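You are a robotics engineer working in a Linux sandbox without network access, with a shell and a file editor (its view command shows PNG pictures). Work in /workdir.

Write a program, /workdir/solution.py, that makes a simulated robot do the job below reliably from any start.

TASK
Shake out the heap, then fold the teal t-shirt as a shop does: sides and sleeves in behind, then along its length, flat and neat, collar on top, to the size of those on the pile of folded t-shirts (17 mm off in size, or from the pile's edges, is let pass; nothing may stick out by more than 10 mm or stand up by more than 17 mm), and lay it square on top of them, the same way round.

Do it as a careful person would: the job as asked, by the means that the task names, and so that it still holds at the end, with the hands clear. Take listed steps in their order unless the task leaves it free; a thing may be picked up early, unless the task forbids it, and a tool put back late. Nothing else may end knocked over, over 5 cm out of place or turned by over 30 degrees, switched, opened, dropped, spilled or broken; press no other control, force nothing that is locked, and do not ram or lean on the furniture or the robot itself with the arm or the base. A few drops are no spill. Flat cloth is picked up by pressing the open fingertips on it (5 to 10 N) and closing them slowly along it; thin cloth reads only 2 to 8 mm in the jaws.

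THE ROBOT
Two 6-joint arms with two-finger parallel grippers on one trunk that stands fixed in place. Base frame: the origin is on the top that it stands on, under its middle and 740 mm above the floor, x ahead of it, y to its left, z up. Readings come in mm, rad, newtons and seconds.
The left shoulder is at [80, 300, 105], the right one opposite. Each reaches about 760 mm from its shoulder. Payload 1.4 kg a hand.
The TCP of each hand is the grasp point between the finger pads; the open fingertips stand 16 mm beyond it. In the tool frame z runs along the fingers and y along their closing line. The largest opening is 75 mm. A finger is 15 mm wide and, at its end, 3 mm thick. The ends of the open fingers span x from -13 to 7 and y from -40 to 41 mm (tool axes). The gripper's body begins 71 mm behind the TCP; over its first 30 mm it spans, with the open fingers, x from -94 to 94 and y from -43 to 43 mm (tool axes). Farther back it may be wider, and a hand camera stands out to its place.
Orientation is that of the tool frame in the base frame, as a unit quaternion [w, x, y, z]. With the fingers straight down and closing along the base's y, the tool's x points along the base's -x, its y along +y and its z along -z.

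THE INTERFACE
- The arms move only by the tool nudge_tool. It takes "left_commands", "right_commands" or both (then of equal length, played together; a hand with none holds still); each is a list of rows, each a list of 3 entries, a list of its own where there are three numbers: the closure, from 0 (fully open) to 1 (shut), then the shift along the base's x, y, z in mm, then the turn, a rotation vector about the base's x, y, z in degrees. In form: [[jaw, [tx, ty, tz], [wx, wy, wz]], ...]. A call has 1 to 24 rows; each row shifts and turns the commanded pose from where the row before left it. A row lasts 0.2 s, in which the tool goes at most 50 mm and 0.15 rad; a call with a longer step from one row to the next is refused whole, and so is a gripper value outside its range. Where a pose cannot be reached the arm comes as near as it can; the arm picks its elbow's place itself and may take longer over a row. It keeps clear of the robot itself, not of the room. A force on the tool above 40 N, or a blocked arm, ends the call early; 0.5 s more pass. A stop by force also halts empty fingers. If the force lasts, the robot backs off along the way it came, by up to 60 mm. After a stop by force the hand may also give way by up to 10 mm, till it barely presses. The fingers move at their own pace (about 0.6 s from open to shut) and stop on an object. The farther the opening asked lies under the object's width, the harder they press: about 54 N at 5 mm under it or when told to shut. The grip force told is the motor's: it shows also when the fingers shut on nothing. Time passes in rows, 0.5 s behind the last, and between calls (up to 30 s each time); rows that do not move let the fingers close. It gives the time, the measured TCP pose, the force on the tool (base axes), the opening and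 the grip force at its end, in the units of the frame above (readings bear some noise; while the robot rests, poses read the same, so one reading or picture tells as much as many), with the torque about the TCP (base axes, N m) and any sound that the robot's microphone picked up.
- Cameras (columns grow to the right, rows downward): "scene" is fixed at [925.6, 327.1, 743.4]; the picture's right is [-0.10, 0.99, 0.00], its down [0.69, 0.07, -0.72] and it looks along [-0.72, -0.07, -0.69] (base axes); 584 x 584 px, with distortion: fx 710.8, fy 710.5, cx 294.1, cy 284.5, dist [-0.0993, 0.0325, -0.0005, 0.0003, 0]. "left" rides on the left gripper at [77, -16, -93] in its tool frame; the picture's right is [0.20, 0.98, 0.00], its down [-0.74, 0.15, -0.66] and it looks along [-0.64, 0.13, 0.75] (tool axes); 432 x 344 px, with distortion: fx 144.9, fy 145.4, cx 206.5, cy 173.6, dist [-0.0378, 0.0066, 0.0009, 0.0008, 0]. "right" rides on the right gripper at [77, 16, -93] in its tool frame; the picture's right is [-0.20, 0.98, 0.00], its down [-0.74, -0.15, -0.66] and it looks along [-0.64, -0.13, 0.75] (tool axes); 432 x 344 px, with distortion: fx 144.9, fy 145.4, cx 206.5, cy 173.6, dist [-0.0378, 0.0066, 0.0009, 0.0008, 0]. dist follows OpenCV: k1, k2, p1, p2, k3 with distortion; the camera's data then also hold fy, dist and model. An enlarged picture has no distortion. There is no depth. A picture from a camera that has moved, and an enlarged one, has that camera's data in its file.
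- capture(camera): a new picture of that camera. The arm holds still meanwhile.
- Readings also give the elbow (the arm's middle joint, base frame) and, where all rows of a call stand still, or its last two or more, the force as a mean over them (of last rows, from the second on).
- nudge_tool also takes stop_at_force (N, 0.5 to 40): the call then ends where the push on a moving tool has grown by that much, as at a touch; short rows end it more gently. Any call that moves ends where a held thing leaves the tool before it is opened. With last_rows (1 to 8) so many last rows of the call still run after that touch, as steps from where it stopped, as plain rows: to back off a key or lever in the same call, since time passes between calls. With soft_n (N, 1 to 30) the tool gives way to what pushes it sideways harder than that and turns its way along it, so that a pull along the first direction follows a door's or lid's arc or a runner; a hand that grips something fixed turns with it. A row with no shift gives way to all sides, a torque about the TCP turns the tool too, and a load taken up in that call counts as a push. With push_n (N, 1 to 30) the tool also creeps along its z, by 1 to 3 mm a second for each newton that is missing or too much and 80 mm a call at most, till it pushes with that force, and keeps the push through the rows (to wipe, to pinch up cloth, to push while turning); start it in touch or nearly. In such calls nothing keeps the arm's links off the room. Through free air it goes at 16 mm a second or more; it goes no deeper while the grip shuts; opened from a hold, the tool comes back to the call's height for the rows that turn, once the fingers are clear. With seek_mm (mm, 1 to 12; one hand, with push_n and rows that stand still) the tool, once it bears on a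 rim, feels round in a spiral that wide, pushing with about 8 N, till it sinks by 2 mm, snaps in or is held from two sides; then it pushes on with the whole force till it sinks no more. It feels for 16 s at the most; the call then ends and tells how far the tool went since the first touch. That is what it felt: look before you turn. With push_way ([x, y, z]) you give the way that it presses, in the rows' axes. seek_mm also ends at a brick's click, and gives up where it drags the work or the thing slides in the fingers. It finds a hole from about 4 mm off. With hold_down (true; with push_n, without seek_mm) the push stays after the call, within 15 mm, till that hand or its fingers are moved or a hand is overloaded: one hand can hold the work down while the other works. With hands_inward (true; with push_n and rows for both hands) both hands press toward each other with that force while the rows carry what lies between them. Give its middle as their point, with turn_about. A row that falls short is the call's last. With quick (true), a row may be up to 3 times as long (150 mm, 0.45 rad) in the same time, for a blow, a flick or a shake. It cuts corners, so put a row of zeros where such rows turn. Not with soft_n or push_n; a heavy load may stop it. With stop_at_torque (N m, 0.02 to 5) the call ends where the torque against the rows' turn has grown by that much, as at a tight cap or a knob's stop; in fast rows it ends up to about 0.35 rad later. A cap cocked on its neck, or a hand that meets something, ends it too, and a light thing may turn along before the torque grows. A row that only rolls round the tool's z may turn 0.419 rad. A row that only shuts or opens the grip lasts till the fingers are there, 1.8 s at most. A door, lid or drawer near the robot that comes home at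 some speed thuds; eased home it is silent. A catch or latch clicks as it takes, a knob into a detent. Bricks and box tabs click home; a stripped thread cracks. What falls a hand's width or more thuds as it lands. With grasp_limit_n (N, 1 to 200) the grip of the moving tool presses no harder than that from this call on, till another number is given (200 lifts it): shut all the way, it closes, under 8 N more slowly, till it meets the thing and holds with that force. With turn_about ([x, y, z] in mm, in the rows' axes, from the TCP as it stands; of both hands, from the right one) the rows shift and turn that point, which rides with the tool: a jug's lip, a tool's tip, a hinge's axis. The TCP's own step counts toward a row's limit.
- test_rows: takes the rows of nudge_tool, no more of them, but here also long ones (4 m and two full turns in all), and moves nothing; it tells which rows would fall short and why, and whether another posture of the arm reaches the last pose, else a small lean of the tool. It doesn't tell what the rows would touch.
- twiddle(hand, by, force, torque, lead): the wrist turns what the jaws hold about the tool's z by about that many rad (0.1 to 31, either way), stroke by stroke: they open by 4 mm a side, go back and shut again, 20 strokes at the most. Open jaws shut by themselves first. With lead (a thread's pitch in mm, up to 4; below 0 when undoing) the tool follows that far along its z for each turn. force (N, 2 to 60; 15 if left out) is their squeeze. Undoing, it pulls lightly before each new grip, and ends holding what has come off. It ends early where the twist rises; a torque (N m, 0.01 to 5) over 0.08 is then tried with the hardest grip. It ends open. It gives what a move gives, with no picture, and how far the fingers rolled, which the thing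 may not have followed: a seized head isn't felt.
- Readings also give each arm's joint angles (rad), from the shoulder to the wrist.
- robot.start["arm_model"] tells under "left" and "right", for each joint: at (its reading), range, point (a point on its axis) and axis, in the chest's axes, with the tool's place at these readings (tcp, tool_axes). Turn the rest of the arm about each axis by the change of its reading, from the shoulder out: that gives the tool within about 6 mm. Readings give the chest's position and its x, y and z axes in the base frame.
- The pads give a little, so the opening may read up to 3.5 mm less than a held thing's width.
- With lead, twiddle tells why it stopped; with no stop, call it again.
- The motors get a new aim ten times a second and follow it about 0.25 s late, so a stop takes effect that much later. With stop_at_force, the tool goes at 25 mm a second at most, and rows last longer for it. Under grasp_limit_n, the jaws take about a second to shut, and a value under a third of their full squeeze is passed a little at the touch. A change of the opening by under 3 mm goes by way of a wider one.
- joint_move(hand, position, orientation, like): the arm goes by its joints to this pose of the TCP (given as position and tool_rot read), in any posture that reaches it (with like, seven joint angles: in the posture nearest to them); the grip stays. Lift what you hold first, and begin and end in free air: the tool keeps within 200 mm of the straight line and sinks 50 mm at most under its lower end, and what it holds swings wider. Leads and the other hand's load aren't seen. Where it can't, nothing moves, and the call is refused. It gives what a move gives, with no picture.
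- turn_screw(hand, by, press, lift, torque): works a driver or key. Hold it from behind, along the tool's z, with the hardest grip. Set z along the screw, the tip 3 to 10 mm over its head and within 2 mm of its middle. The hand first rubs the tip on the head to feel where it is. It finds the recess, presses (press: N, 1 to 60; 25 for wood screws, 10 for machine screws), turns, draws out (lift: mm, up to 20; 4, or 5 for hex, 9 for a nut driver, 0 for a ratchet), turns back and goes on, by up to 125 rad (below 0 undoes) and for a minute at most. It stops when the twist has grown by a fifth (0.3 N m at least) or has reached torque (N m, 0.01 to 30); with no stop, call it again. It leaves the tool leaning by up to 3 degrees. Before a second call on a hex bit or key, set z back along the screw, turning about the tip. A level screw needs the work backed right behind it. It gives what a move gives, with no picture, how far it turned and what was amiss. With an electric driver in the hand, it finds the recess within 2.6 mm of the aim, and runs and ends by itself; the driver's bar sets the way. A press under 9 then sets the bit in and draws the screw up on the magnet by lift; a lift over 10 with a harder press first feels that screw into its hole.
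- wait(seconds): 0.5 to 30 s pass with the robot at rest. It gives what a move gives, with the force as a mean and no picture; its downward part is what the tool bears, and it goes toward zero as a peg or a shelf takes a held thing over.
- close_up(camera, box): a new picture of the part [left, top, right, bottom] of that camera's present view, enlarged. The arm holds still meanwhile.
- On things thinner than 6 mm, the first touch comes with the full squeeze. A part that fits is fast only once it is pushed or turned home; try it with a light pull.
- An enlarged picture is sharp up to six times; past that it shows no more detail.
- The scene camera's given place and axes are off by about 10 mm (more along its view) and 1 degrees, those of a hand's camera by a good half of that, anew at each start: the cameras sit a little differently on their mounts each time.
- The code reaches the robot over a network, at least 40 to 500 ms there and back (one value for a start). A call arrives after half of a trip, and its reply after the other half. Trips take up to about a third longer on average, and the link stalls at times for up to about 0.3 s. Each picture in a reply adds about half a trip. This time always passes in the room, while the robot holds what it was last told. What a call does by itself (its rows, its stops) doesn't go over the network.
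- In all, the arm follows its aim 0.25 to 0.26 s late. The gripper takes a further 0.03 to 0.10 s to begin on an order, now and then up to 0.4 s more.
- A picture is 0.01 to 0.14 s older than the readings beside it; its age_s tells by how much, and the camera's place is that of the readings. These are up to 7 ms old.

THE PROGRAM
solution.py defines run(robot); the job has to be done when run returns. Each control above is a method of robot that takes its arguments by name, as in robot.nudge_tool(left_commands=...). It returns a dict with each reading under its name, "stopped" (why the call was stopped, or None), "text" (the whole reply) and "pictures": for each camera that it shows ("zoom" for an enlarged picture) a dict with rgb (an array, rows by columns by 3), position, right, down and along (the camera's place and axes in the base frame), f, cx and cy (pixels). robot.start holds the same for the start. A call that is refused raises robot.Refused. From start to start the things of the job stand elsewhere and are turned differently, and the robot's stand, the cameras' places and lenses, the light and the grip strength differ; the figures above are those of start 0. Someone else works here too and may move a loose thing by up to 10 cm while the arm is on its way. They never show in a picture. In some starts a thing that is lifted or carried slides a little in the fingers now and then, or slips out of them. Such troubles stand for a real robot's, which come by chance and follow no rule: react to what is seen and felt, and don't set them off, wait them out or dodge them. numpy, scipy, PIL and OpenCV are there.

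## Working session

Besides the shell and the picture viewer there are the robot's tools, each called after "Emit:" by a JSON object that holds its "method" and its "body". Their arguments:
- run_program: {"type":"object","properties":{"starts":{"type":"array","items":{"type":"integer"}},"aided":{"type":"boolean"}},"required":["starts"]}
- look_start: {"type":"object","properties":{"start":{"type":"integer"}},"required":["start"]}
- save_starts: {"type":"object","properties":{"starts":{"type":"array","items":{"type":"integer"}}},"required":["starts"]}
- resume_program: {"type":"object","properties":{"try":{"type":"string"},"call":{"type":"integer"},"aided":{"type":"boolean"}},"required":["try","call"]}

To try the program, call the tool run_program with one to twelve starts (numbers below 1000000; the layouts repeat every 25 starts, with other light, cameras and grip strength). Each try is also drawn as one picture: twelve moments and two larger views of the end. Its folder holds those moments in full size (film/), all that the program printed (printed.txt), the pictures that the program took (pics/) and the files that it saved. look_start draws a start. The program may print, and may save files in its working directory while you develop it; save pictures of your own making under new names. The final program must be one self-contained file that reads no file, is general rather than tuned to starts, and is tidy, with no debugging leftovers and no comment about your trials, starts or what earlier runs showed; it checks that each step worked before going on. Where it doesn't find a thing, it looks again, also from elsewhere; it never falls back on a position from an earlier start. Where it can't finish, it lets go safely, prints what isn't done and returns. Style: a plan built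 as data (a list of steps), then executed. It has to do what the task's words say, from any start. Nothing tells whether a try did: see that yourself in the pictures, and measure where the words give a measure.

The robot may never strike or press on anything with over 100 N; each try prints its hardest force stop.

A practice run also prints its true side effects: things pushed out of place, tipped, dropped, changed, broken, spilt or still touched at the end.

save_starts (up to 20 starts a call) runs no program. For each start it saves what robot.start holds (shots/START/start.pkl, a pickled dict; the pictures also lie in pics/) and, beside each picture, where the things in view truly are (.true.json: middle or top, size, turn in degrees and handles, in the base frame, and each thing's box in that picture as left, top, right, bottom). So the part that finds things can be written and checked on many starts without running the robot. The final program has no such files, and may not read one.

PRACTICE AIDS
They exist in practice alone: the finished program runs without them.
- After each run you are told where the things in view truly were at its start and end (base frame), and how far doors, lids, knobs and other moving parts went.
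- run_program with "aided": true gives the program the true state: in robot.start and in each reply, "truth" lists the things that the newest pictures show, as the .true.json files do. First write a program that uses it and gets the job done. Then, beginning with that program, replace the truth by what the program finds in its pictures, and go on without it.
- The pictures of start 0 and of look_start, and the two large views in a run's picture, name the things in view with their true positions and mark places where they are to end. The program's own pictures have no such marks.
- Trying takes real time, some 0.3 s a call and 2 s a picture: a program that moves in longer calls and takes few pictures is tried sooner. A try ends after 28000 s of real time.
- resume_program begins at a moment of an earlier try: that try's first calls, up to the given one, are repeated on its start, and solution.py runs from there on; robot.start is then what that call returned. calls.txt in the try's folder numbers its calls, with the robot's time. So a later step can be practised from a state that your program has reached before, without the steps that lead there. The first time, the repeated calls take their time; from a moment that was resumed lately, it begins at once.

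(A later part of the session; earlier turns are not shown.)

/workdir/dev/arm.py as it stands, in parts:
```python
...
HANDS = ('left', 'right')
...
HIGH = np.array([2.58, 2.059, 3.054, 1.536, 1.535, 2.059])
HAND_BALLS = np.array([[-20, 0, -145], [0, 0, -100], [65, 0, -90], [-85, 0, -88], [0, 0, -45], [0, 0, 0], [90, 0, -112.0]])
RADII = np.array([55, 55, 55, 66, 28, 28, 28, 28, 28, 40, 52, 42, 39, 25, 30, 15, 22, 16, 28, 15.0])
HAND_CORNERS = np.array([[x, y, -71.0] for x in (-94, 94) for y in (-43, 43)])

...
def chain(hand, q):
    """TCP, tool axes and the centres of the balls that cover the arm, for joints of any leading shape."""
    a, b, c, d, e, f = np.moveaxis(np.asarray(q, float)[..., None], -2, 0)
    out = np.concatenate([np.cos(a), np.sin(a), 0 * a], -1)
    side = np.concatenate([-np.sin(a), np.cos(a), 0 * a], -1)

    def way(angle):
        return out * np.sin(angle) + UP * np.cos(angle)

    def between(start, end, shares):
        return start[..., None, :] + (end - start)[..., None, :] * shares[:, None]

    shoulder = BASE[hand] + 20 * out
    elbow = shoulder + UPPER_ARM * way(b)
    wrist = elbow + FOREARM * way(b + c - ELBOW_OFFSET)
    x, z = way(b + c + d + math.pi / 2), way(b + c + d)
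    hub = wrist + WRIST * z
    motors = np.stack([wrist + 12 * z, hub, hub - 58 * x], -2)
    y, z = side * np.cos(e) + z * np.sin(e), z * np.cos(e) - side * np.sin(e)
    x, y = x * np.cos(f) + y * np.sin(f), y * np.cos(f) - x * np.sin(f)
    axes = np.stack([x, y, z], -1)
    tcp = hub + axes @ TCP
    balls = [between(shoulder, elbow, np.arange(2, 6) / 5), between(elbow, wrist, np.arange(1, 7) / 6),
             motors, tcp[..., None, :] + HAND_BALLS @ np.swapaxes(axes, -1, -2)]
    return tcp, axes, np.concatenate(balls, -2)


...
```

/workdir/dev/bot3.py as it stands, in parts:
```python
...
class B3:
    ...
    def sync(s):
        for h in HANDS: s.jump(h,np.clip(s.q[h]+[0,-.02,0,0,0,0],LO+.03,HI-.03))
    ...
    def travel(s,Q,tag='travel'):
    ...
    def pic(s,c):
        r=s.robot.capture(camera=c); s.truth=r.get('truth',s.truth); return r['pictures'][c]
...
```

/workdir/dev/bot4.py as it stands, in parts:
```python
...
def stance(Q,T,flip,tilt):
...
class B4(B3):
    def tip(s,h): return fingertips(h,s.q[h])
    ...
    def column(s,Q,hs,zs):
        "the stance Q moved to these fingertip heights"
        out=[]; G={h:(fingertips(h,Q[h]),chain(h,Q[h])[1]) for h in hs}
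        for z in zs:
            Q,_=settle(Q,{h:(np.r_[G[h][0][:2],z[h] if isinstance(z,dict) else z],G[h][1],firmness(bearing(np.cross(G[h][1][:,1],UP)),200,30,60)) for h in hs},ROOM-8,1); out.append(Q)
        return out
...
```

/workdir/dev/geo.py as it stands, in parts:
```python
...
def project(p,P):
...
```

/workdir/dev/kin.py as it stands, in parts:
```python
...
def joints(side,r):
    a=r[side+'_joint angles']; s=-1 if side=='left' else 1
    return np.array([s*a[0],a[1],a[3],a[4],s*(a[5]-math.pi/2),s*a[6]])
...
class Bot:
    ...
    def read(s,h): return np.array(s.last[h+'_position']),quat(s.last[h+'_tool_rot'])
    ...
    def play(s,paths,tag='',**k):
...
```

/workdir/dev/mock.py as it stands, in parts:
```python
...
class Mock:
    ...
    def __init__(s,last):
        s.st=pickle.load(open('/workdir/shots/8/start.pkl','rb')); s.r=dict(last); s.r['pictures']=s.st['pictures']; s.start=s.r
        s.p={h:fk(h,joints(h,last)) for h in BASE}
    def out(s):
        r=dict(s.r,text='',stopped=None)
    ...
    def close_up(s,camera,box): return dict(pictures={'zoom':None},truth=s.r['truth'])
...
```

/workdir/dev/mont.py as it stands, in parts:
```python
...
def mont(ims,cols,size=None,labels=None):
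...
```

View /workdir/dev/m1.png

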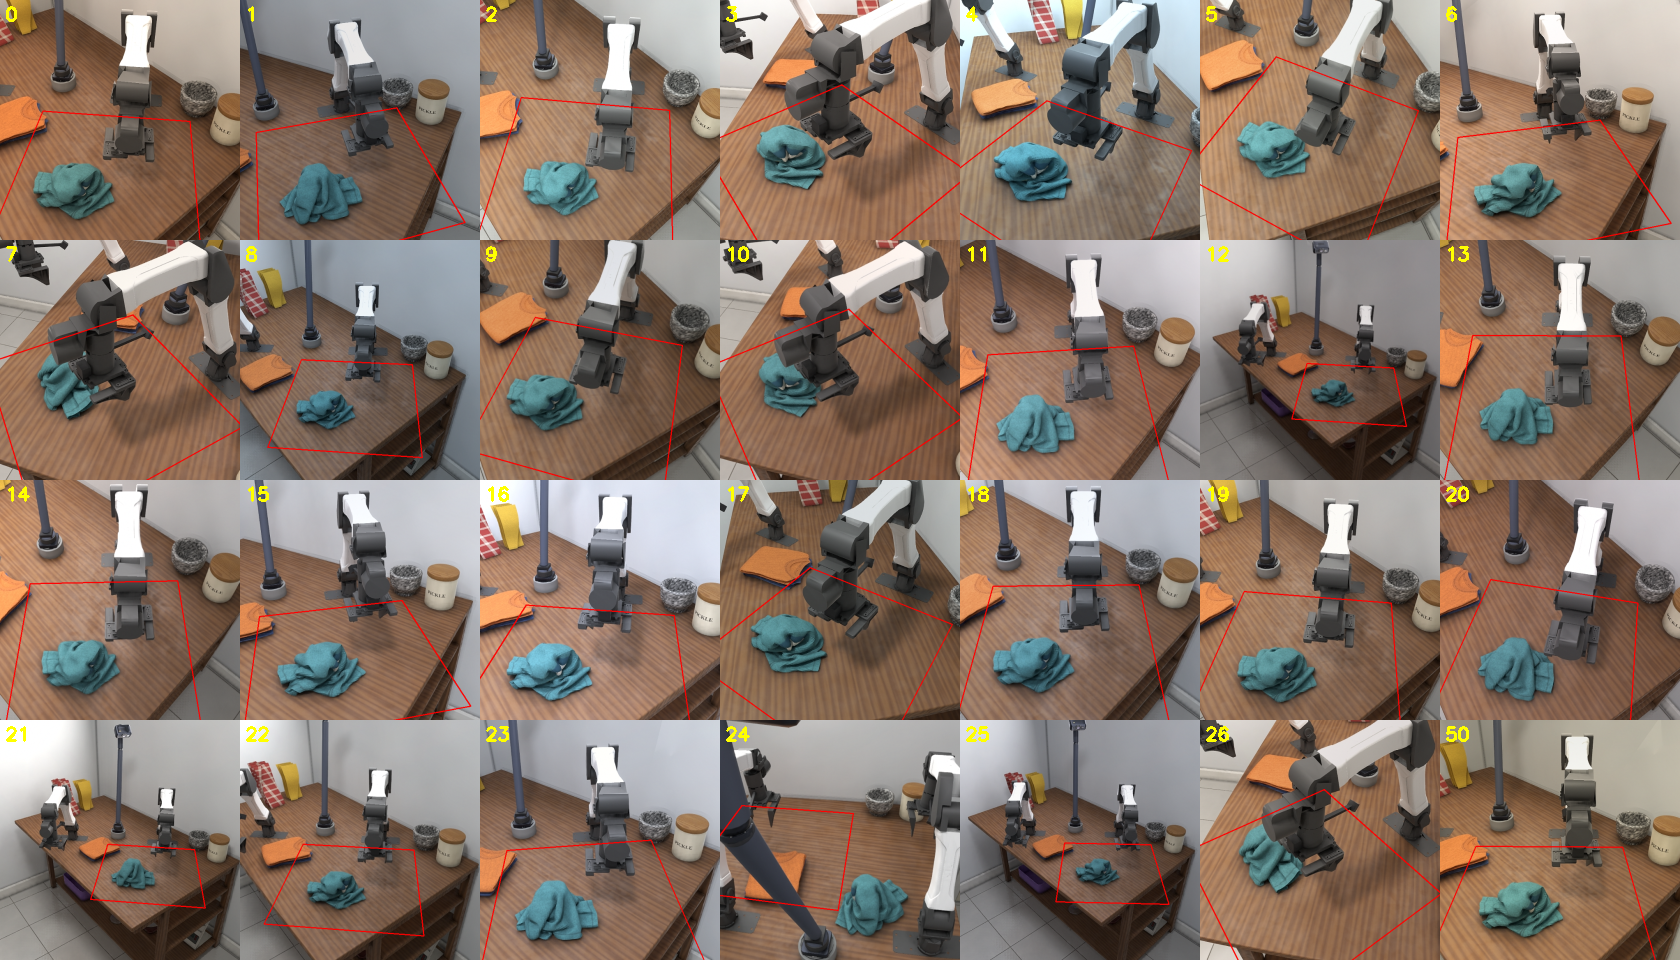

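```bash
cd /workdir; cat dev/survey_search.py | head -40; python - <<'E'
import sys; sys.path.insert(0,'dev')
from arm import *
np.set_printoptions(suppress=True,precision=2,linewidth=200)
for h,q in [('left',[0.1,-0.21,1.16,1.44,0.2,-1.95]),('left',[-0.29,-0.15,0.97,1.44,0.18,-1.95]),('right',[1.1,0.08,0.7,1.44,0.3,-1.95]),('right',[0.18,-0.31,1.07,1.44,-0.2,1.95])]:
    p,R,_=chain(h,np.array(q)); s=-1 if h=='left' else 1
    print(h,q,'tcp',p.round(),'cam',(p+R@[77,16*s,-93]).round(),'along',R@[-.64,-.13*s,.75],'down',R@[-.74,-.15*s,-.66])
E
cat start0/pics/000_left.json
```

```text
import sys; sys.path.insert(0,'/workdir/dev')
from kin import *; from geo import *
from scipy.optimize import differential_evolution
s=pickle.load(open('shots/0/start.pkl','rb'))
CAM={}
for h in BASE:
    p=s['pictures'][h]; R=quat(s[h+'_tool_rot']); t=np.array(s[h+'_position'])
    CAM[h]=(R.T@(p['position']-t),R.T@np.array([p['right'],p['down'],p['along']]).T); print(h,CAM[h])
def view(h,q):
    p,R=fk(h,q); C=R@CAM[h][1]; d=dict(s['pictures'][h]); d.update(position=p+R@CAM[h][0],right=C[:,0],down=C[:,1],along=C[:,2]); return d
def free(uv,h):
    u,v=uv[...,0],uv[...,1]
    c=200 if h=='left' else 213
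    m=np.minimum.reduce([u-3,429-u,v-3,341-v])
    blk=np.maximum(165-v,np.abs(u-c)-np.minimum(85,15+(v-165)*0.8))
    return np.minimum(m,blk)
if __name__=='__main__':
  for h,c,rad in(('left',(420,170),300),('right',(400,100),280),('right',(250,-140),190),('left',(250,-140),190),('left',(400,0),300)):
    P=np.array([[c[0]+r*np.cos(a),c[1]+r*np.sin(a),0] for r in(rad*.3,rad*.65,rad) for a in np.arange(0,6.28,.4)])
    def cost(q):
        d=view(h,q); f=free(project(d,P),h); D=d['position']-P; st=D[:,2]/np.linalg.norm(D,axis=1)
        return -np.mean(st*(1/(1+np.exp(-np.clip(f,-200,200)/4))))+max(0,200-fk(h,q)[0][2])/100
    r=differential_evolution(cost,list(zip(LO+.08,HI-.08)),seed=1,maxiter=150,popsize=20,tol=1e-4)
    d=view(h,r.x); print(h,c,r.x.round(2),round(r.fun,3),d['position'].round(),fk(h,r.x)[0].round(),d['along'].round(2),(free(project(d,P),h)>0).mean())
left [0.1, -0.21, 1.16, 1.44, 0.2, -1.95] tcp [363. 257. 399.] cam [329. 207. 505.] along [ 0.27  0.42 -0.86] down [-0.73  0.68  0.1 ]
left [-0.29, -0.15, 0.97, 1.44, 0.18, -1.95] tcp [334. 145. 444.] cam [270. 114. 543.] along [ 0.52  0.27 -0.81] down [-0.44  0.9   0.02]
right [1.1, 0.08, 0.7, 1.44, 0.3, -1.95] tcp [300. -23. 464.] cam [ 305. -116.  543.] along [-0.05  0.76 -0.64] down [-0.99  0.05  0.14]
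right [0.18, -0.31, 1.07, 1.44, -0.2, 1.95] tcp [ 302. -181.  454.] cam [ 236. -147.  551.] along [ 0.53 -0.3  -0.79] down [-0.52 -0.86 -0.03]
{"position": [320.7, 278.9, 211.3], "right": [-0.2096, 0.9777, -0.012], "down": [0.7386, 0.1663, 0.6534], "along": [0.6408, 0.128, -0.7569], "f": 144.9, "cx": 206.5, "cy": 173.6, "fy": 145.4, "dist": [-0.0378, 0.0066, 0.0009, 0.0008, 0], "model": "radial", "age_s": 0.014}
```

```bash
cd /workdir; cat > solution.py <<'E'
import sys,os; sys.path.insert(0,'/workdir/dev')
from bot4 import *
L=lambda a:np.array([a,-0.21,1.16,1.44,0.2,-1.95]); Rr=lambda a:np.array([a,-0.31,1.07,1.44,-0.2,1.95])
def run(robot):
    b=B4(robot); b.sync(); D=[]; n=int(os.getcwd().split('start')[-1]); say(time.ctime())
    def shot(h,tag,P=None):
        p=b.pic(h); d=dict(tag=tag,hand=h,pic=p,read={k:v for k,v in b.last.items() if k not in('pictures','truth')},truth=b.truth); D.append(d)
        if P is not None:
            uv=project(p,np.array(P,float)); H,W=p['rgb'].shape[:2]; lo=np.clip(uv.min(0),0,[W-30,H-30]); hi=np.clip(uv.max(0),lo+20,[W,H])
            d['zoom']=robot.close_up(camera=h,box=[int(v) for v in(*lo,*hi)])['pictures']['zoom']
    W=[[x,y,0] for x in(150,680) for y in(-50,500)]; PL=[[x,y,20] for x in(40,450) for y in(-360,80)]
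    b.play({h:[(b.q[h],1.)] for h in HANDS},'shut')
    b.travel({'left':L(.1),'right':Rr(-.27)}); shot('left','L',W); shot('right','R',PL); shot('scene','S')
    b.play({'left':[L(.55)],'right':[Rr(.18)]}); shot('left','L',W); shot('right','R',PL)
    b.play({'right':[Rr(.65)]}); shot('right','R',PL)
    b.play({'right':[Rr(1.0)]}); shot('right','R',W)
    b.play({'left':[L(-.35)],'right':[Rr(-.1)]}); shot('left','L',W)
    b.play({'left':[L(-.7)]}); shot('left','L',PL)
    b.play({'left':[L(.1)]}); shot('left','L',W)
    pile=next((t for t in b.truth if 'orange' in t['name']),None) or next(t for d in D for t in d['truth'] if 'orange' in t['name']); say(pile)
    c=np.array(pile['centre'][:2]); yaw=pile.get('turn',pile.get('yaw',44)); yaw=yaw if isinstance(yaw,(int,float)) else 44
    for h,pts in(('left',[(420,330),(300,120),(560,330)]),('right',[(300,20),(470,-40),(c[0],c[1])])):
        for p in pts:
            Q,_=stance(b.q,{h:(np.array(p,float),30 if h=='right' else -20)},{h:0},{h:0}); z=110
            b.travel({h:b.column(Q,[h],[z+30])[0][h]}); b.play({h:[(b.column(Q,[h],[z])[0][h],.5)]}); shot(h,'hover'); 
            shot('right' if h=='left' else 'left','other',[b.tip(h)+v for v in([-150,-150,-110],[150,150,100],[150,-150,-110],[-150,150,100])]) if h=='right' and p[0]==470 else 0
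        b.play({h:[(b.q[h],1.)]}); b.travel({'left':L(.1),'right':Rr(.18)}); shot(h,'L' if h=='left' else 'R',W if h=='left' else PL)
    if n==10:
        for roll,jaw in((-1.9,0),(-.9,0),(0,0),(.7,0),(1.9,0),(.7,1),(-.9,1)):
            q=ik('left',np.array([380,280,130.]),ori(-4,0,math.degrees(roll))); b.play({'left':[(q,jaw)]*4}); shot('scene','hand',[b.tip('left')+[i,j,k] for i in(-110,110) for j in(-110,110) for k in(0,270)])
    pickle.dump(D,open('data.pkl','wb')); say(time.ctime())
E
python - <<'E'
import json;print([t for t in json.load(open('/workdir/shots/8/pics/000_scene.true.json')) ] if 1 else 0)
E
ls shots/8 shots/8/pics
```

```text
['time_s', 'things']
shots/8:
pics
start.pkl

shots/8/pics:
000_left.json
000_left.png
000_left.true.json
000_right.json
000_right.png
000_right.true.json
000_scene.json
000_scene.png
000_scene.true.json
```

```bash
cd /workdir; python -c "
import json
for t in json.load(open('/workdir/shots/8/pics/000_scene.true.json'))['things']: print(t)"
```

```text
{'name': 'teal t-shirt', 'centre': [490.0, 146.0, 32.0], 'corners': [[528.0, 45.0, 2.0], [510.0, 266.0, 4.0], [454.0, 253.0, 4.0], [440.0, 29.0, 8.0]], 'top_z': 111.0, 'own_corners': [[430.0, 198.0, 1.0], [488.0, 154.0, 1.0], [455.0, 42.0, 1.0], [505.0, 239.0, 1.0]], 'lies_open': 0.2, 'neck': [533.0, 71.0, 5.0], 'box': [137, 366, 281, 460]}
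{'name': 'folded orange t-shirt', 'centre': [278.0, -161.0, 31.0], 'size': [189.0, 229.0, 21.0], 'yaw': 44.0, 'tilt': 0, 'foot_top_z': [21.0, 42.0], 'box': [-7, 278, 129, 367]}
{'name': 'folded blue t-shirt', 'centre': [270.0, -155.0, 10.0], 'size': [189.0, 229.0, 21.0], 'yaw': 42.0, 'tilt': 0, 'foot_top_z': [-2.0, 22.0], 'box': [10, 289, 131, 373]}
{'name': 'lid', 'centre': [212.0, 622.0, 126.0], 'size': [115.0, 115.0, 27.0], 'yaw': 45.0, 'tilt': 0, 'foot_top_z': [112.0, 140.0], 'box': [454, 245, 520, 288]}
{'name': 'pickle crock', 'centre': [212.0, 622.0, 61.0], 'size': [111.0, 111.0, 122.0], 'yaw': 45.0, 'tilt': 0, 'foot_top_z': [0.0, 122.0], 'box': [447, 269, 515, 340]}
{'name': 'stone mortar', 'centre': [99.0, 523.0, 45.0], 'size': [130.0, 127.0, 90.0], 'yaw': 45.0, 'tilt': 0, 'foot_top_z': [0.0, 90.0], 'box': [391, 230, 457, 296]}
```

```bash
cd /workdir; python - <<'E'
s=open('solution.py').read()
s=s.replace("""    for h,pts in(""","""    for h,pts in () if n==24 else (""")
open('solution.py','w').write(s)
s=open('dev/mock.py').read()
s=s.replace("s.start=s.r\n","s.start=s.r\n        if 'truth' not in s.r or not any('orange' in t['name'] for t in s.r['truth']): import json; s.r['truth']=(s.r.get('truth') or [])+json.load(open('/workdir/shots/8/pics/000_scene.true.json'))['things']\n")
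open('dev/mock.py','w').write(s)
E
python dev/mock.py 023 3
```

```text
  gap 297
travel t=310.2 r0 | l 368,258,405 e 5,1,6 F 1,-1,0 op 3.0 | 
Tue Dec 22 13:20:20 2026
mock ok
```

Emit:
{"method": "run_program", "body": {"starts": [0,1,3,4,6,7,10,12,17,20,21,24], "aided": true}}

```text
start 0: the program ran to its end; ended at 66 s after 57 calls; force stops 0; side effects: none; picture: runs/043_start0/film.png
truly, at the start (base frame, mm): teal t-shirt middle [490.0, 146.0, 32.0], its own corners (two of the hem, then the upper outer ends) [[430.0, 198.0, 1.0], [488.0, 154.0, 1.0], [455.0, 42.0, 1.0], [505.0, 239.0, 1.0]], the middle of its top edge [533.0, 71.0, 5.0], 20% lying open; folded orange t-shirt middle [248.0, -123.0, 31.0], turned 37.0 degrees; folded blue t-shirt middle [244.0, -114.0, 10.0], turned 34.0 degrees; lid middle [212.0, 622.0, 126.0], turned 45.0 degrees; pickle crock middle [212.0, 622.0, 61.0], turned 45.0 degrees; stone mortar middle [99.0, 523.0, 45.0], turned 45.0 degrees
truly, at the end (base frame, mm): teal t-shirt middle [490.0, 146.0, 32.0], its own corners (two of the hem, then the upper outer ends) [[430.0, 198.0, 1.0], [488.0, 154.0, 1.0], [455.0, 42.0, 1.0], [505.0, 239.0, 1.0]], the middle of its top edge [533.0, 71.0, 5.0], 20% lying open; folded orange t-shirt middle [248.0, -123.0, 31.0], turned 37.0 degrees

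start 1: the program ran to its end; ended at 77 s after 57 calls; force stops 0; side effects: none; picture: runs/043_start1/film.png
truly, at the start (base frame, mm): teal t-shirt middle [472.0, 137.0, 32.0], its own corners (two of the hem, then the upper outer ends) [[531.0, 84.0, 1.0], [474.0, 129.0, 1.0], [507.0, 241.0, 1.0], [457.0, 44.0, 1.0]], the middle of its top edge [429.0, 212.0, 5.0], 21% lying open; folded orange t-shirt middle [254.0, -185.0, 31.0], turned 35.0 degrees; folded blue t-shirt middle [249.0, -176.0, 10.0], turned 33.0 degrees; lid middle [212.0, 622.0, 126.0], turned 45.0 degrees; pickle crock middle [212.0, 622.0, 61.0], turned 45.0 degrees; stone mortar middle [99.0, 523.0, 45.0], turned 45.0 degrees
truly, at the end (base frame, mm): teal t-shirt middle [472.0, 137.0, 32.0], its own corners (two of the hem, then the upper outer ends) [[531.0, 84.0, 1.0], [474.0, 129.0, 1.0], [507.0, 241.0, 1.0], [457.0, 44.0, 1.0]], the middle of its top edge [429.0, 212.0, 5.0], 21% lying open; folded orange t-shirt middle [254.0, -185.0, 31.0], turned 35.0 degrees; folded blue t-shirt middle [249.0, -176.0, 10.0], turned 33.0 degrees

start 3: the program ran to its end; ended at 61 s after 57 calls; force stops 0; side effects: none; picture: runs/043_start3/film.png
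truly, at the start (base frame, mm): teal t-shirt middle [490.0, 146.0, 32.0], its own corners (two of the hem, then the upper outer ends) [[430.0, 198.0, 1.0], [488.0, 154.0, 1.0], [455.0, 42.0, 1.0], [505.0, 239.0, 1.0]], the middle of its top edge [533.0, 71.0, 5.0], 20% lying open; folded orange t-shirt middle [255.0, -192.0, 31.0], turned 42.0 degrees; folded blue t-shirt middle [248.0, -185.0, 10.0], turned 39.0 degrees
truly, at the end (base frame, mm): teal t-shirt middle [490.0, 146.0, 32.0], its own corners (two of the hem, then the upper outer ends) [[430.0, 198.0, 1.0], [488.0, 154.0, 1.0], [455.0, 42.0, 1.0], [505.0, 239.0, 1.0]], the middle of its top edge [533.0, 71.0, 5.0], 20% lying open; folded orange t-shirt middle [255.0, -192.0, 31.0], turned 42.0 degrees; folded blue t-shirt middle [248.0, -185.0, 10.0], turned 39.0 degrees

start 4: the program ran to its end; ended at 75 s after 57 calls; force stops 0; side effects: none; picture: runs/043_start4/film.png
truly, at the start (base frame, mm): teal t-shirt middle [490.0, 146.0, 32.0], its own corners (two of the hem, then the upper outer ends) [[430.0, 198.0, 1.0], [488.0, 154.0, 1.0], [455.0, 42.0, 1.0], [505.0, 239.0, 1.0]], the middle of its top edge [533.0, 71.0, 5.0], 20% lying open; folded orange t-shirt middle [257.0, -171.0, 31.0], turned 60.0 degrees; folded blue t-shirt middle [242.0, -173.0, 10.0], turned 58.0 degrees; stone mortar middle [99.0, 523.0, 45.0], turned 45.0 degrees
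truly, at the end (base frame, mm): teal t-shirt middle [490.0, 146.0, 32.0], its own corners (two of the hem, then the upper outer ends) [[430.0, 198.0, 1.0], [488.0, 154.0, 1.0], [455.0, 42.0, 1.0], [505.0, 239.0, 1.0]], the middle of its top edge [533.0, 71.0, 5.0], 20% lying open; folded orange t-shirt middle [257.0, -171.0, 31.0], turned 60.0 degrees

start 6: the program ran to its end; ended at 61 s after 57 calls; force stops 0; side effects: none; picture: runs/043_start6/film.png
truly, at the start (base frame, mm): teal t-shirt middle [490.0, 146.0, 32.0], its own corners (two of the hem, then the upper outer ends) [[430.0, 198.0, 1.0], [488.0, 154.0, 1.0], [455.0, 42.0, 1.0], [505.0, 239.0, 1.0]], the middle of its top edge [533.0, 71.0, 5.0], 20% lying open; folded orange t-shirt middle [267.0, -187.0, 31.0], turned 50.0 degrees; folded blue t-shirt middle [253.0, -184.0, 10.0], turned 47.0 degrees; lid middle [212.0, 622.0, 126.0], turned 45.0 degrees; pickle crock middle [212.0, 622.0, 61.0], turned 45.0 degrees; stone mortar middle [99.0, 523.0, 45.0], turned 45.0 degrees
truly, at the end (base frame, mm): teal t-shirt middle [490.0, 146.0, 32.0], its own corners (two of the hem, then the upper outer ends) [[430.0, 198.0, 1.0], [488.0, 154.0, 1.0], [455.0, 42.0, 1.0], [505.0, 239.0, 1.0]], the middle of its top edge [533.0, 71.0, 5.0], 20% lying open; folded orange t-shirt middle [267.0, -187.0, 31.0], turned 50.0 degrees; folded blue t-shirt middle [253.0, -184.0, 10.0], turned 47.0 degrees

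start 7: the program ran to its end; ended at 66 s after 57 calls; force stops 0; side effects: none; picture: runs/043_start7/film.png
truly, at the start (base frame, mm): teal t-shirt middle [472.0, 137.0, 32.0], its own corners (two of the hem, then the upper outer ends) [[531.0, 84.0, 1.0], [474.0, 129.0, 1.0], [507.0, 241.0, 1.0], [457.0, 44.0, 1.0]], the middle of its top edge [429.0, 212.0, 5.0], 21% lying open; folded orange t-shirt middle [211.0, -103.0, 31.0], turned 57.0 degrees; folded blue t-shirt middle [195.0, -104.0, 10.0], turned 54.0 degrees; pickle crock middle [212.0, 622.0, 61.0], turned 45.0 degrees; stone mortar middle [99.0, 523.0, 45.0], turned 45.0 degrees
truly, at the end (base frame, mm): teal t-shirt middle [472.0, 137.0, 32.0], its own corners (two of the hem, then the upper outer ends) [[531.0, 84.0, 1.0], [474.0, 129.0, 1.0], [507.0, 241.0, 1.0], [457.0, 44.0, 1.0]], the middle of its top edge [429.0, 212.0, 5.0], 21% lying open; folded orange t-shirt middle [211.0, -103.0, 31.0], turned 57.0 degrees

start 10: the program ran to its end; ended at 118 s after 78 calls; force stops 0; side effects: none; picture: runs/043_start10/film.png
truly, at the start (base frame, mm): teal t-shirt middle [490.0, 146.0, 32.0], its own corners (two of the hem, then the upper outer ends) [[430.0, 198.0, 1.0], [488.0, 154.0, 1.0], [455.0, 42.0, 1.0], [505.0, 239.0, 1.0]], the middle of its top edge [533.0, 71.0, 5.0], 20% lying open; folded orange t-shirt middle [256.0, -133.0, 31.0], turned 53.0 degrees; folded blue t-shirt middle [240.0, -133.0, 10.0], turned 51.0 degrees; pickle crock middle [212.0, 622.0, 61.0], turned 45.0 degrees; stone mortar middle [99.0, 523.0, 45.0], turned 45.0 degrees
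truly, at the end (base frame, mm): teal t-shirt middle [490.0, 146.0, 32.0], its own corners (two of the hem, then the upper outer ends) [[430.0, 198.0, 1.0], [488.0, 154.0, 1.0], [455.0, 42.0, 1.0], [505.0, 239.0, 1.0]], the middle of its top edge [533.0, 71.0, 5.0], 20% lying open; stone mortar middle [99.0, 523.0, 45.0], turned 45.0 degrees; pickle crock middle [212.0, 622.0, 61.0], turned 45.0 degrees; folded orange t-shirt middle [256.0, -133.0, 31.0], turned 53.0 degrees

start 12: the program ran to its end; ended at 80 s after 57 calls; force stops 0; side effects: none; picture: runs/043_start12/film.png
truly, at the start (base frame, mm): teal t-shirt middle [490.0, 146.0, 32.0], its own corners (two of the hem, then the upper outer ends) [[430.0, 198.0, 1.0], [488.0, 154.0, 1.0], [455.0, 42.0, 1.0], [505.0, 239.0, 1.0]], the middle of its top edge [533.0, 71.0, 5.0], 20% lying open; folded orange t-shirt middle [208.0, -90.0, 31.0], turned 48.0 degrees; folded blue t-shirt middle [195.0, -86.0, 10.0], turned 46.0 degrees; lid middle [212.0, 622.0, 126.0], turned 45.0 degrees; pickle crock middle [212.0, 622.0, 61.0], turned 45.0 degrees; stone mortar middle [99.0, 523.0, 45.0], turned 45.0 degrees
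truly, at the end (base frame, mm): teal t-shirt middle [490.0, 146.0, 32.0], its own corners (two of the hem, then the upper outer ends) [[430.0, 198.0, 1.0], [488.0, 154.0, 1.0], [455.0, 42.0, 1.0], [505.0, 239.0, 1.0]], the middle of its top edge [533.0, 71.0, 5.0], 20% lying open; folded orange t-shirt middle [208.0, -90.0, 31.0], turned 48.0 degrees

start 17: the program ran to its end; ended at 62 s after 57 calls; force stops 0; side effects: none; picture: runs/043_start17/film.png
truly, at the start (base frame, mm): teal t-shirt middle [490.0, 146.0, 32.0], its own corners (two of the hem, then the upper outer ends) [[430.0, 198.0, 1.0], [488.0, 154.0, 1.0], [455.0, 42.0, 1.0], [505.0, 239.0, 1.0]], the middle of its top edge [533.0, 71.0, 5.0], 20% lying open; folded orange t-shirt middle [242.0, -122.0, 31.0], turned 15.0 degrees; folded blue t-shirt middle [233.0, -118.0, 10.0], turned 12.0 degrees; stone mortar middle [99.0, 523.0, 45.0], turned 45.0 degrees
truly, at the end (base frame, mm): teal t-shirt middle [490.0, 146.0, 32.0], its own corners (two of the hem, then the upper outer ends) [[430.0, 198.0, 1.0], [488.0, 154.0, 1.0], [455.0, 42.0, 1.0], [505.0, 239.0, 1.0]], the middle of its top edge [533.0, 71.0, 5.0], 20% lying open; folded orange t-shirt middle [242.0, -122.0, 31.0], turned 15.0 degrees

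start 20: the program ran to its end; ended at 70 s after 57 calls; force stops 0; side effects: none; picture: runs/043_start20/film.png
truly, at the start (base frame, mm): teal t-shirt middle [472.0, 137.0, 32.0], its own corners (two of the hem, then the upper outer ends) [[531.0, 84.0, 1.0], [474.0, 129.0, 1.0], [507.0, 241.0, 1.0], [457.0, 44.0, 1.0]], the middle of its top edge [429.0, 212.0, 5.0], 21% lying open; folded orange t-shirt middle [255.0, -186.0, 31.0], turned 45.0 degrees; folded blue t-shirt middle [246.0, -181.0, 10.0], turned 42.0 degrees; lid middle [212.0, 622.0, 126.0], turned 45.0 degrees; pickle crock middle [212.0, 622.0, 61.0], turned 45.0 degrees; stone mortar middle [99.0, 523.0, 45.0], turned 45.0 degrees
truly, at the end (base frame, mm): teal t-shirt middle [472.0, 137.0, 32.0], its own corners (two of the hem, then the upper outer ends) [[531.0, 84.0, 1.0], [474.0, 129.0, 1.0], [507.0, 241.0, 1.0], [457.0, 44.0, 1.0]], the middle of its top edge [429.0, 212.0, 5.0], 21% lying open; folded orange t-shirt middle [255.0, -186.0, 31.0], turned 45.0 degrees

start 21: the program ran to its end; ended at 83 s after 57 calls; force stops 0; side effects: none; picture: runs/043_start21/film.png
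truly, at the start (base frame, mm): teal t-shirt middle [472.0, 137.0, 32.0], its own corners (two of the hem, then the upper outer ends) [[531.0, 84.0, 1.0], [474.0, 129.0, 1.0], [507.0, 241.0, 1.0], [457.0, 44.0, 1.0]], the middle of its top edge [429.0, 212.0, 5.0], 21% lying open; folded orange t-shirt middle [211.0, -88.0, 31.0], turned 47.0 degrees; folded blue t-shirt middle [201.0, -84.0, 10.0], turned 44.0 degrees; lid middle [212.0, 622.0, 126.0], turned 45.0 degrees; pickle crock middle [212.0, 622.0, 61.0], turned 45.0 degrees; stone mortar middle [99.0, 523.0, 45.0], turned 45.0 degrees
truly, at the end (base frame, mm): teal t-shirt middle [472.0, 137.0, 32.0], its own corners (two of the hem, then the upper outer ends) [[531.0, 84.0, 1.0], [474.0, 129.0, 1.0], [507.0, 241.0, 1.0], [457.0, 44.0, 1.0]], the middle of its top edge [429.0, 212.0, 5.0], 21% lying open; folded orange t-shirt middle [211.0, -88.0, 31.0], turned 47.0 degrees

start 24: the program ran to its end; ended at 29 s after 29 calls; force stops 0; side effects: none; picture: runs/043_start24/film.png
truly, at the start (base frame, mm): teal t-shirt middle [163.0, -131.0, 32.0], its own corners (two of the hem, then the upper outer ends) [[84.0, -135.0, 1.0], [156.0, -126.0, 1.0], [212.0, -229.0, 1.0], [108.0, -54.0, 1.0]], the middle of its top edge [247.0, -153.0, 5.0], 21% lying open; folded orange t-shirt middle [244.0, 195.0, 31.0], turned -83.0 degrees; folded blue t-shirt middle [256.0, 205.0, 10.0], turned -86.0 degrees; lid middle [690.0, -290.0, 126.0], turned -90.0 degrees; pickle crock middle [690.0, -290.0, 61.0], turned -90.0 degrees; stone mortar middle [700.0, -140.0, 45.0], turned -90.0 degrees
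truly, at the end (base frame, mm): teal t-shirt middle [163.0, -131.0, 32.0], its own corners (two of the hem, then the upper outer ends) [[84.0, -135.0, 1.0], [156.0, -126.0, 1.0], [212.0, -229.0, 1.0], [108.0, -54.0, 1.0]], the middle of its top edge [247.0, -153.0, 5.0], 21% lying open; folded orange t-shirt middle [244.0, 195.0, 31.0], turned -83.0 degrees; folded blue t-shirt middle [256.0, 205.0, 10.0], turned -86.0 degrees
```

```bash
cd /workdir; for d in runs/043_*; do echo $d $(head -3 $d/log.txt | tail -1) / $(tail -1 $d/log.txt); mkdir -p data/043; cp $d/data.pkl data/043/$(basename $d | cut -c10-).pkl; done; du -sh data; python - <<'E'
import sys; sys.path.insert(0,'dev')
from geo import *; from mont import mont
D=pickle.load(open('data/043/10.pkl','rb'))
print([(d['tag'],d['hand'],d['pic']['rgb'].shape,d['zoom']['rgb'].shape if 'zoom' in d else None) for d in D])
ims=[d['pic']['rgb'][...,::-1] for d in D if d['hand']!='scene']
cv2.imwrite('dev/m1.png',mont(ims,5,(360,287),[d['tag']+d['hand'] for d in D if d['hand']!='scene']))
ims=[d['zoom']['rgb'][...,::-1] for d in D if d['tag']=='hand']
cv2.imwrite('dev/m2.png',mont(ims,4,(450,450)))
E
```

```text
runs/043_start0 Tue Dec 22 13:20:59 2026 / Tue Dec 22 13:22:28 2026
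runs/043_start1 Tue Dec 22 13:21:33 2026 / Tue Dec 22 13:23:05 2026
runs/043_start10 Tue Dec 22 13:21:32 2026 / Tue Dec 22 13:23:55 2026
runs/043_start12 Tue Dec 22 13:21:33 2026 / Tue Dec 22 13:23:07 2026
runs/043_start17 Tue Dec 22 13:21:00 2026 / Tue Dec 22 13:22:27 2026
runs/043_start20 Tue Dec 22 13:21:33 2026 / Tue Dec 22 13:22:56 2026
runs/043_start21 Tue Dec 22 13:21:01 2026 / Tue Dec 22 13:22:42 2026
runs/043_start24 Tue Dec 22 13:21:32 2026 / Tue Dec 22 13:22:09 2026
runs/043_start3 Tue Dec 22 13:21:00 2026 / Tue Dec 22 13:22:25 2026
runs/043_start4 Tue Dec 22 13:21:00 2026 / Tue Dec 22 13:22:37 2026
runs/043_start6 Tue Dec 22 13:21:00 2026 / Tue Dec 22 13:22:27 2026
runs/043_start7 Tue Dec 22 13:21:33 2026 / Tue Dec 22 13:22:57 2026
178M	data
[('L', 'left', (344, 432, 3), (343, 432, 3)), ('R', 'right', (344, 432, 3), (343, 432, 3)), ('S', 'scene', (584, 584, 3), None), ('L', 'left', (344, 432, 3), (343, 432, 3)), ('R', 'right', (344, 432, 3), (343, 432, 3)), ('R', 'right', (344, 432, 3), (343, 432, 3)), ('R', 'right', (344, 432, 3), (343, 432, 3)), ('L', 'left', (344, 432, 3), (343, 432, 3)), ('L', 'left', (344, 432, 3), (343, 432, 3)), ('L', 'left', (344, 432, 3), (343, 432, 3)), ('hover', 'left', (344, 432, 3), None), ('hover', 'left', (344, 432, 3), None), ('hover', 'left', (344, 432, 3), None), ('L', 'left', (344, 432, 3), (343, 432, 3)), ('hover', 'right', (344, 432, 3), None), ('hover', 'right', (344, 432, 3), None), ('other', 'left', (344, 432, 3), (343, 432, 3)), ('hover', 'right', (344, 432, 3), None), ('R', 'right', (344, 432, 3), (343, 432, 3)), ('hand', 'scene', (584, 584, 3), (584, 584, 3)), ('hand', 'scene', (584, 584, 3), (584, 584, 3)), ('hand', 'scene', (584, 584, 3), (584, 584, 3)), ('hand', 'scene', (584, 584, 3), (584, 584, 3)), ('hand', 'scene',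 (584, 584, 3), (584, 584, 3)), ('hand', 'scene', (584, 584, 3), (584, 584, 3)), ('hand', 'scene', (584, 584, 3), (584, 584, 3))]
```

View /workdir/dev/m1.png

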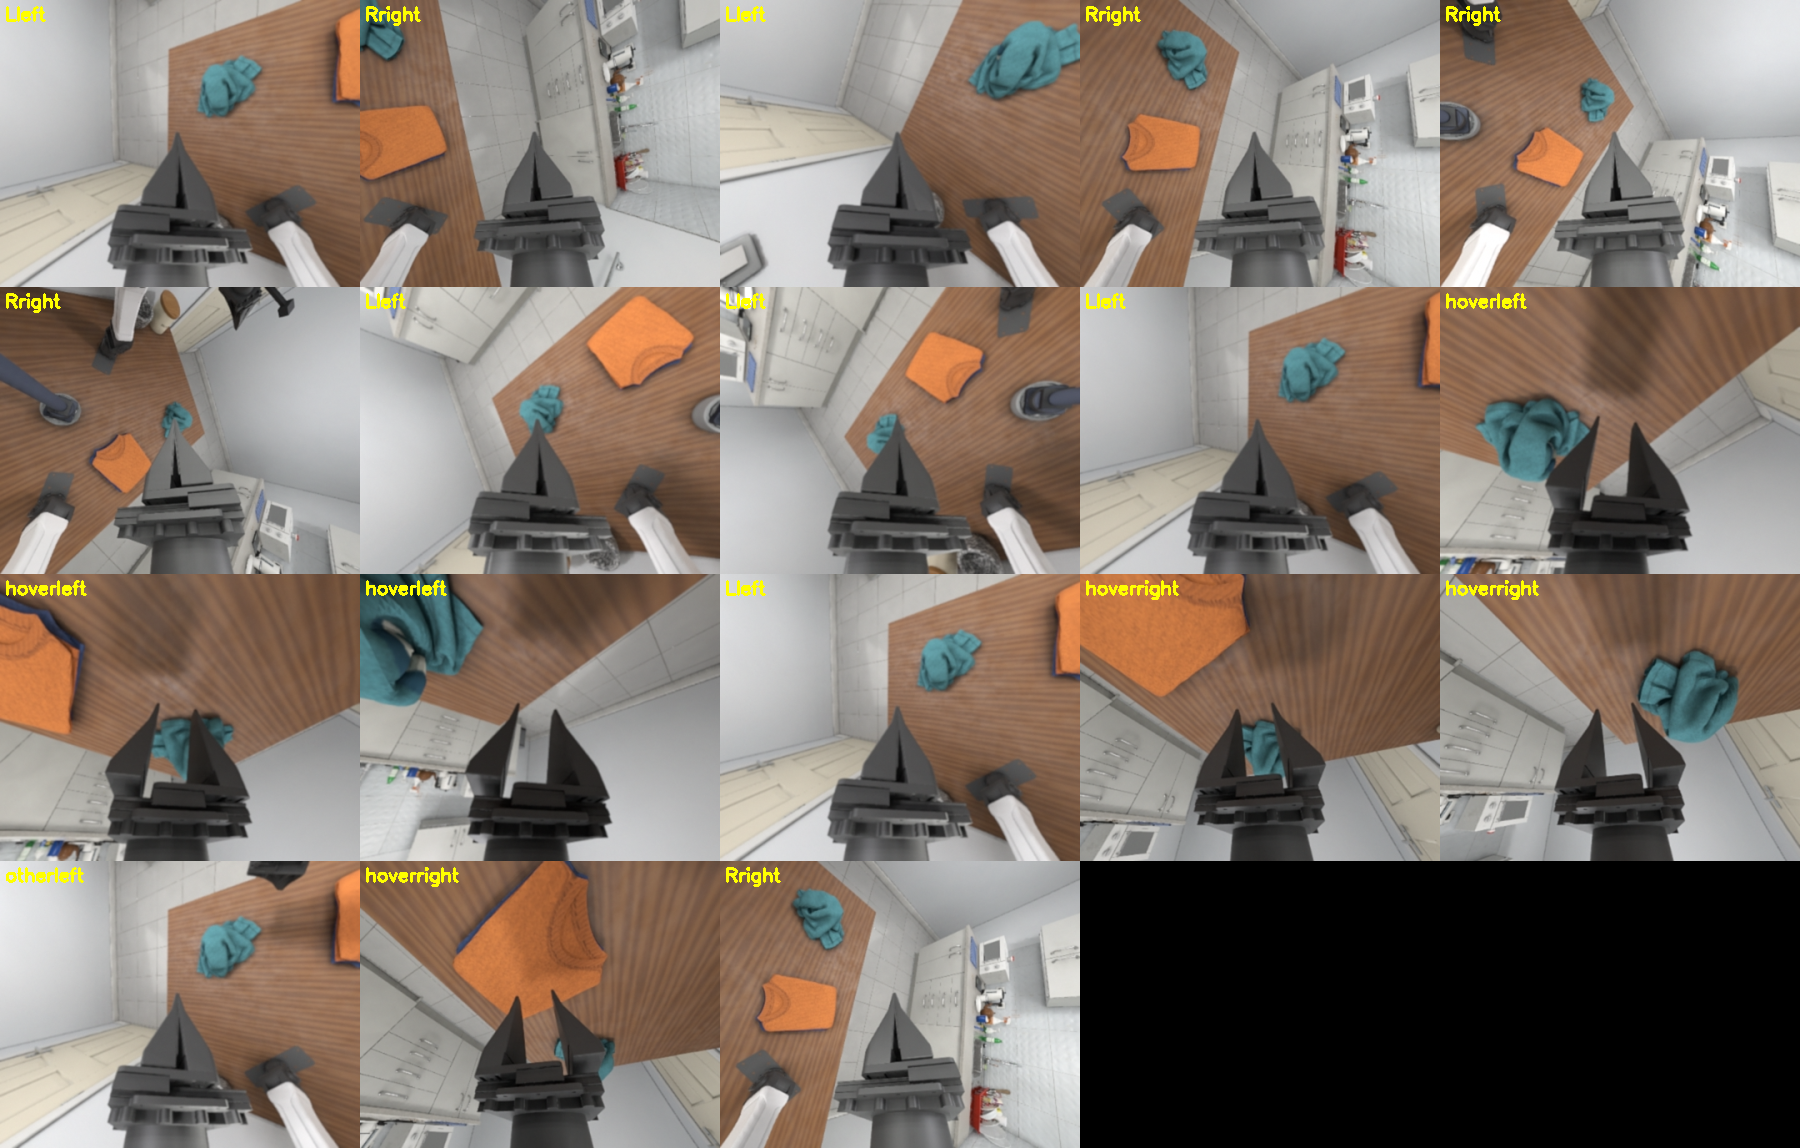

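View /workdir/dev/m2.png

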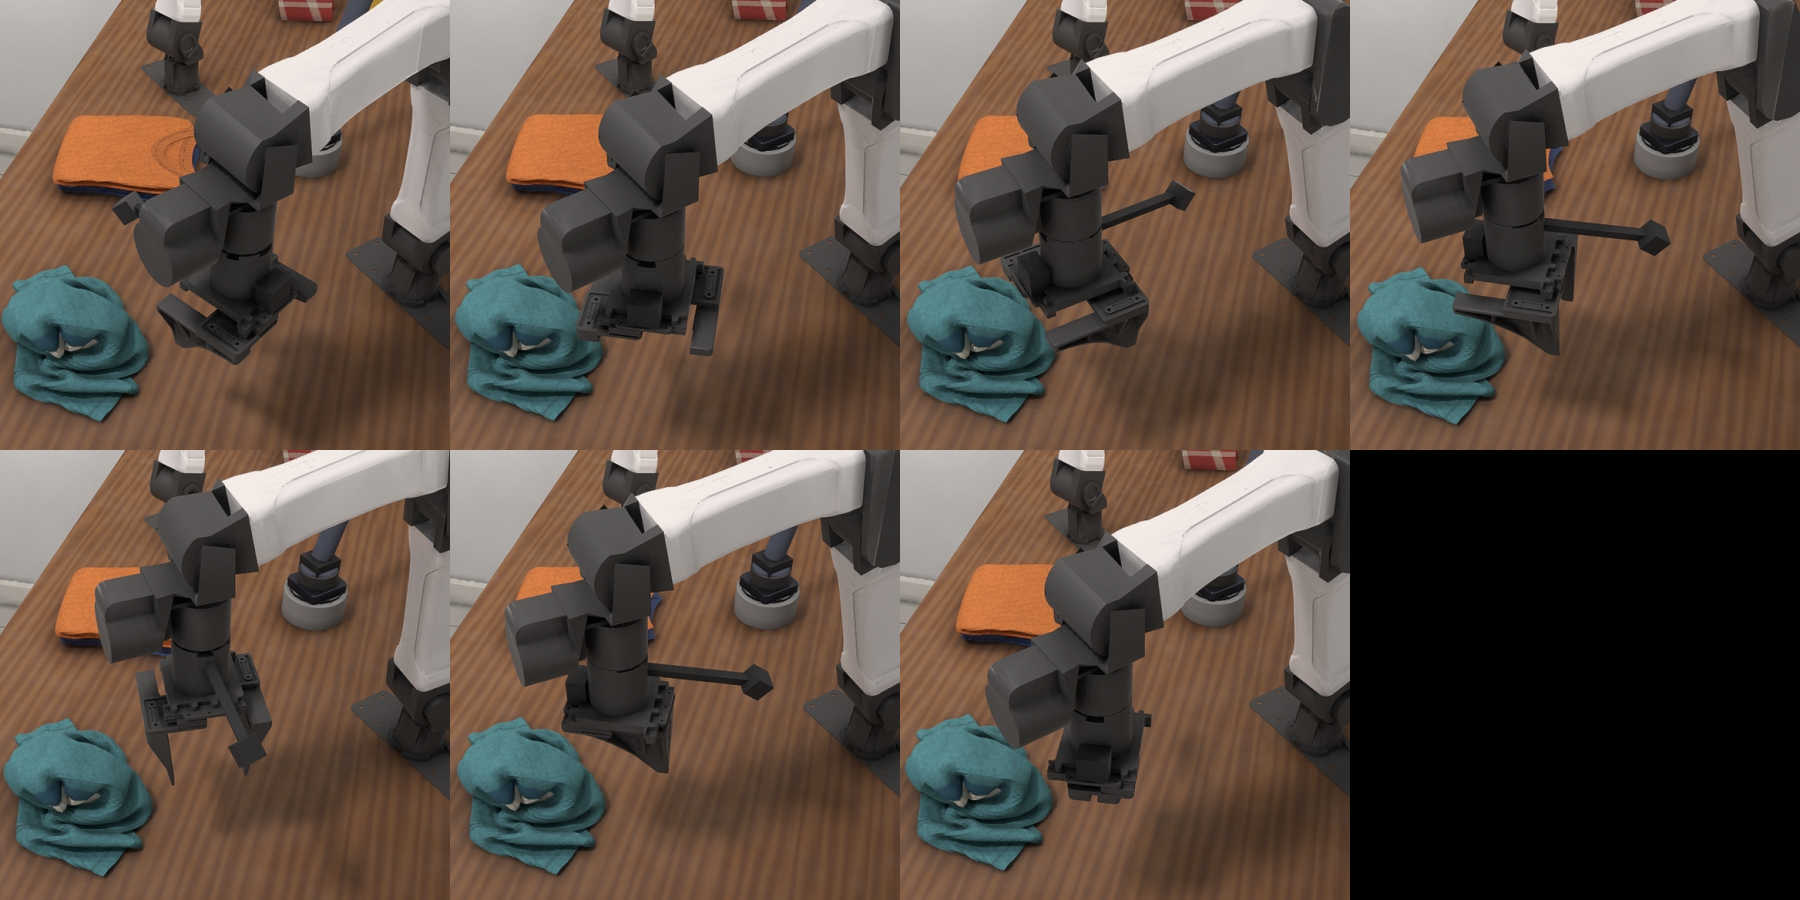

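```bash
cd /workdir; python - <<'E'
import re
s=open('dev/arm.py').read()
a=s.index('HAND_BALLS ='); b=s.index('HAND_CORNERS')
s=s[:a]+'''HAND_BALLS = np.array([[-45, 0, -150, 36], [-45, 0, -110, 36], [-72, 32, -82, 28], [-72, -32, -82, 28], [-15, 38, -78, 28],
                       [-15, -38, -78, 28], [-18, 42, -40, 20], [-18, -42, -40, 20], [0, 0, 0, 20], [15, 0, -112, 18],
                       [50, 0, -108, 20], [86, 0, -104, 34.0]])
RADII = np.r_[55, 55, 55, 66, 28, 28, 28, 28, 28, 40, 50, 40, 42, HAND_BALLS[:, 3]]
'''+s[b:]
s=s.replace("HAND_BALLS @ np","HAND_BALLS[:, :3] @ np").replace("hub - 58 * x","hub - 62 * x")
open('dev/arm.py','w').write(s)
E
python - <<'E'
import sys; sys.path.insert(0,'/workdir/dev')
from bot3 import *; import arm as A; from mont import mont; import cv2
D=[d for d in pickle.load(open('/workdir/data/043/10.pkl','rb')) if d['tag']=='hand']; ims=[]
for d in D[:6]:
    z=d['zoom']; B=A.chain('left',joints('left',d['read']))[2]; uv=project(z,B); im=z['rgb'][...,::-1].copy()
    for c,u,r in zip(B,uv,A.RADII): cv2.circle(im,tuple(int(v) for v in u),int(r*z['f']/np.linalg.norm(c-z['position'])),(0,255,0),1)
    ims.append(im)
cv2.imwrite('/workdir/dev/m1.png',mont(ims,3))
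for l in pickle.load(open('/workdir/runs/042_start8/log.pkl','rb'))['log'][2:12]:
  for Q in ({h:joints(h,l) for h in HANDS},l['q']):
    a,b=[A.chain(h,Q[h])[2] for h in HANDS]; G=np.linalg.norm(a[:,None]-b,axis=-1)-A.RADII[:,None]-A.RADII; i,j=np.unravel_index(G.argmin(),G.shape); print(l['tag'],round(G.min()),i-13,j-13,(a[i]-b[j]).round(),end='   ')
  print()
E
```

```text
over -5 11 6 [41. 23. 11.]   over 8 11 2 [ 49.  -2. -50.]   
hover 5 -7 -1 [15. 24. 69.]   hover -3 11 2 [ 37.  -3. -47.]   
down 8 11 6 [48. 40.  3.]   down -4 11 2 [ 26.  -6. -52.]   
close -8 11 6 [46. -0. -2.]   close -4 11 2 [ 26.  -6. -52.]   
lift 0 11 6 [51. 19.  0.]   lift 3 11 6 [53. 23. -3.]   
lift 14 11 6 [ 49.  44. -14.]   lift 14 11 6 [ 54.  38. -12.]   
move 16 11 6 [ 21.  65. -17.]   move 14 11 6 [ 25.  63. -10.]   
lay 22 11 6 [ 9. 75.  1.]   lay 20 11 6 [12. 72. -9.]   
lay 17 11 6 [10. 70. -2.]   lay 20 11 6 [12. 72. -9.]   
open 16 11 6 [14. 69. -0.]   open 20 11 6 [12. 72. -9.]   
```

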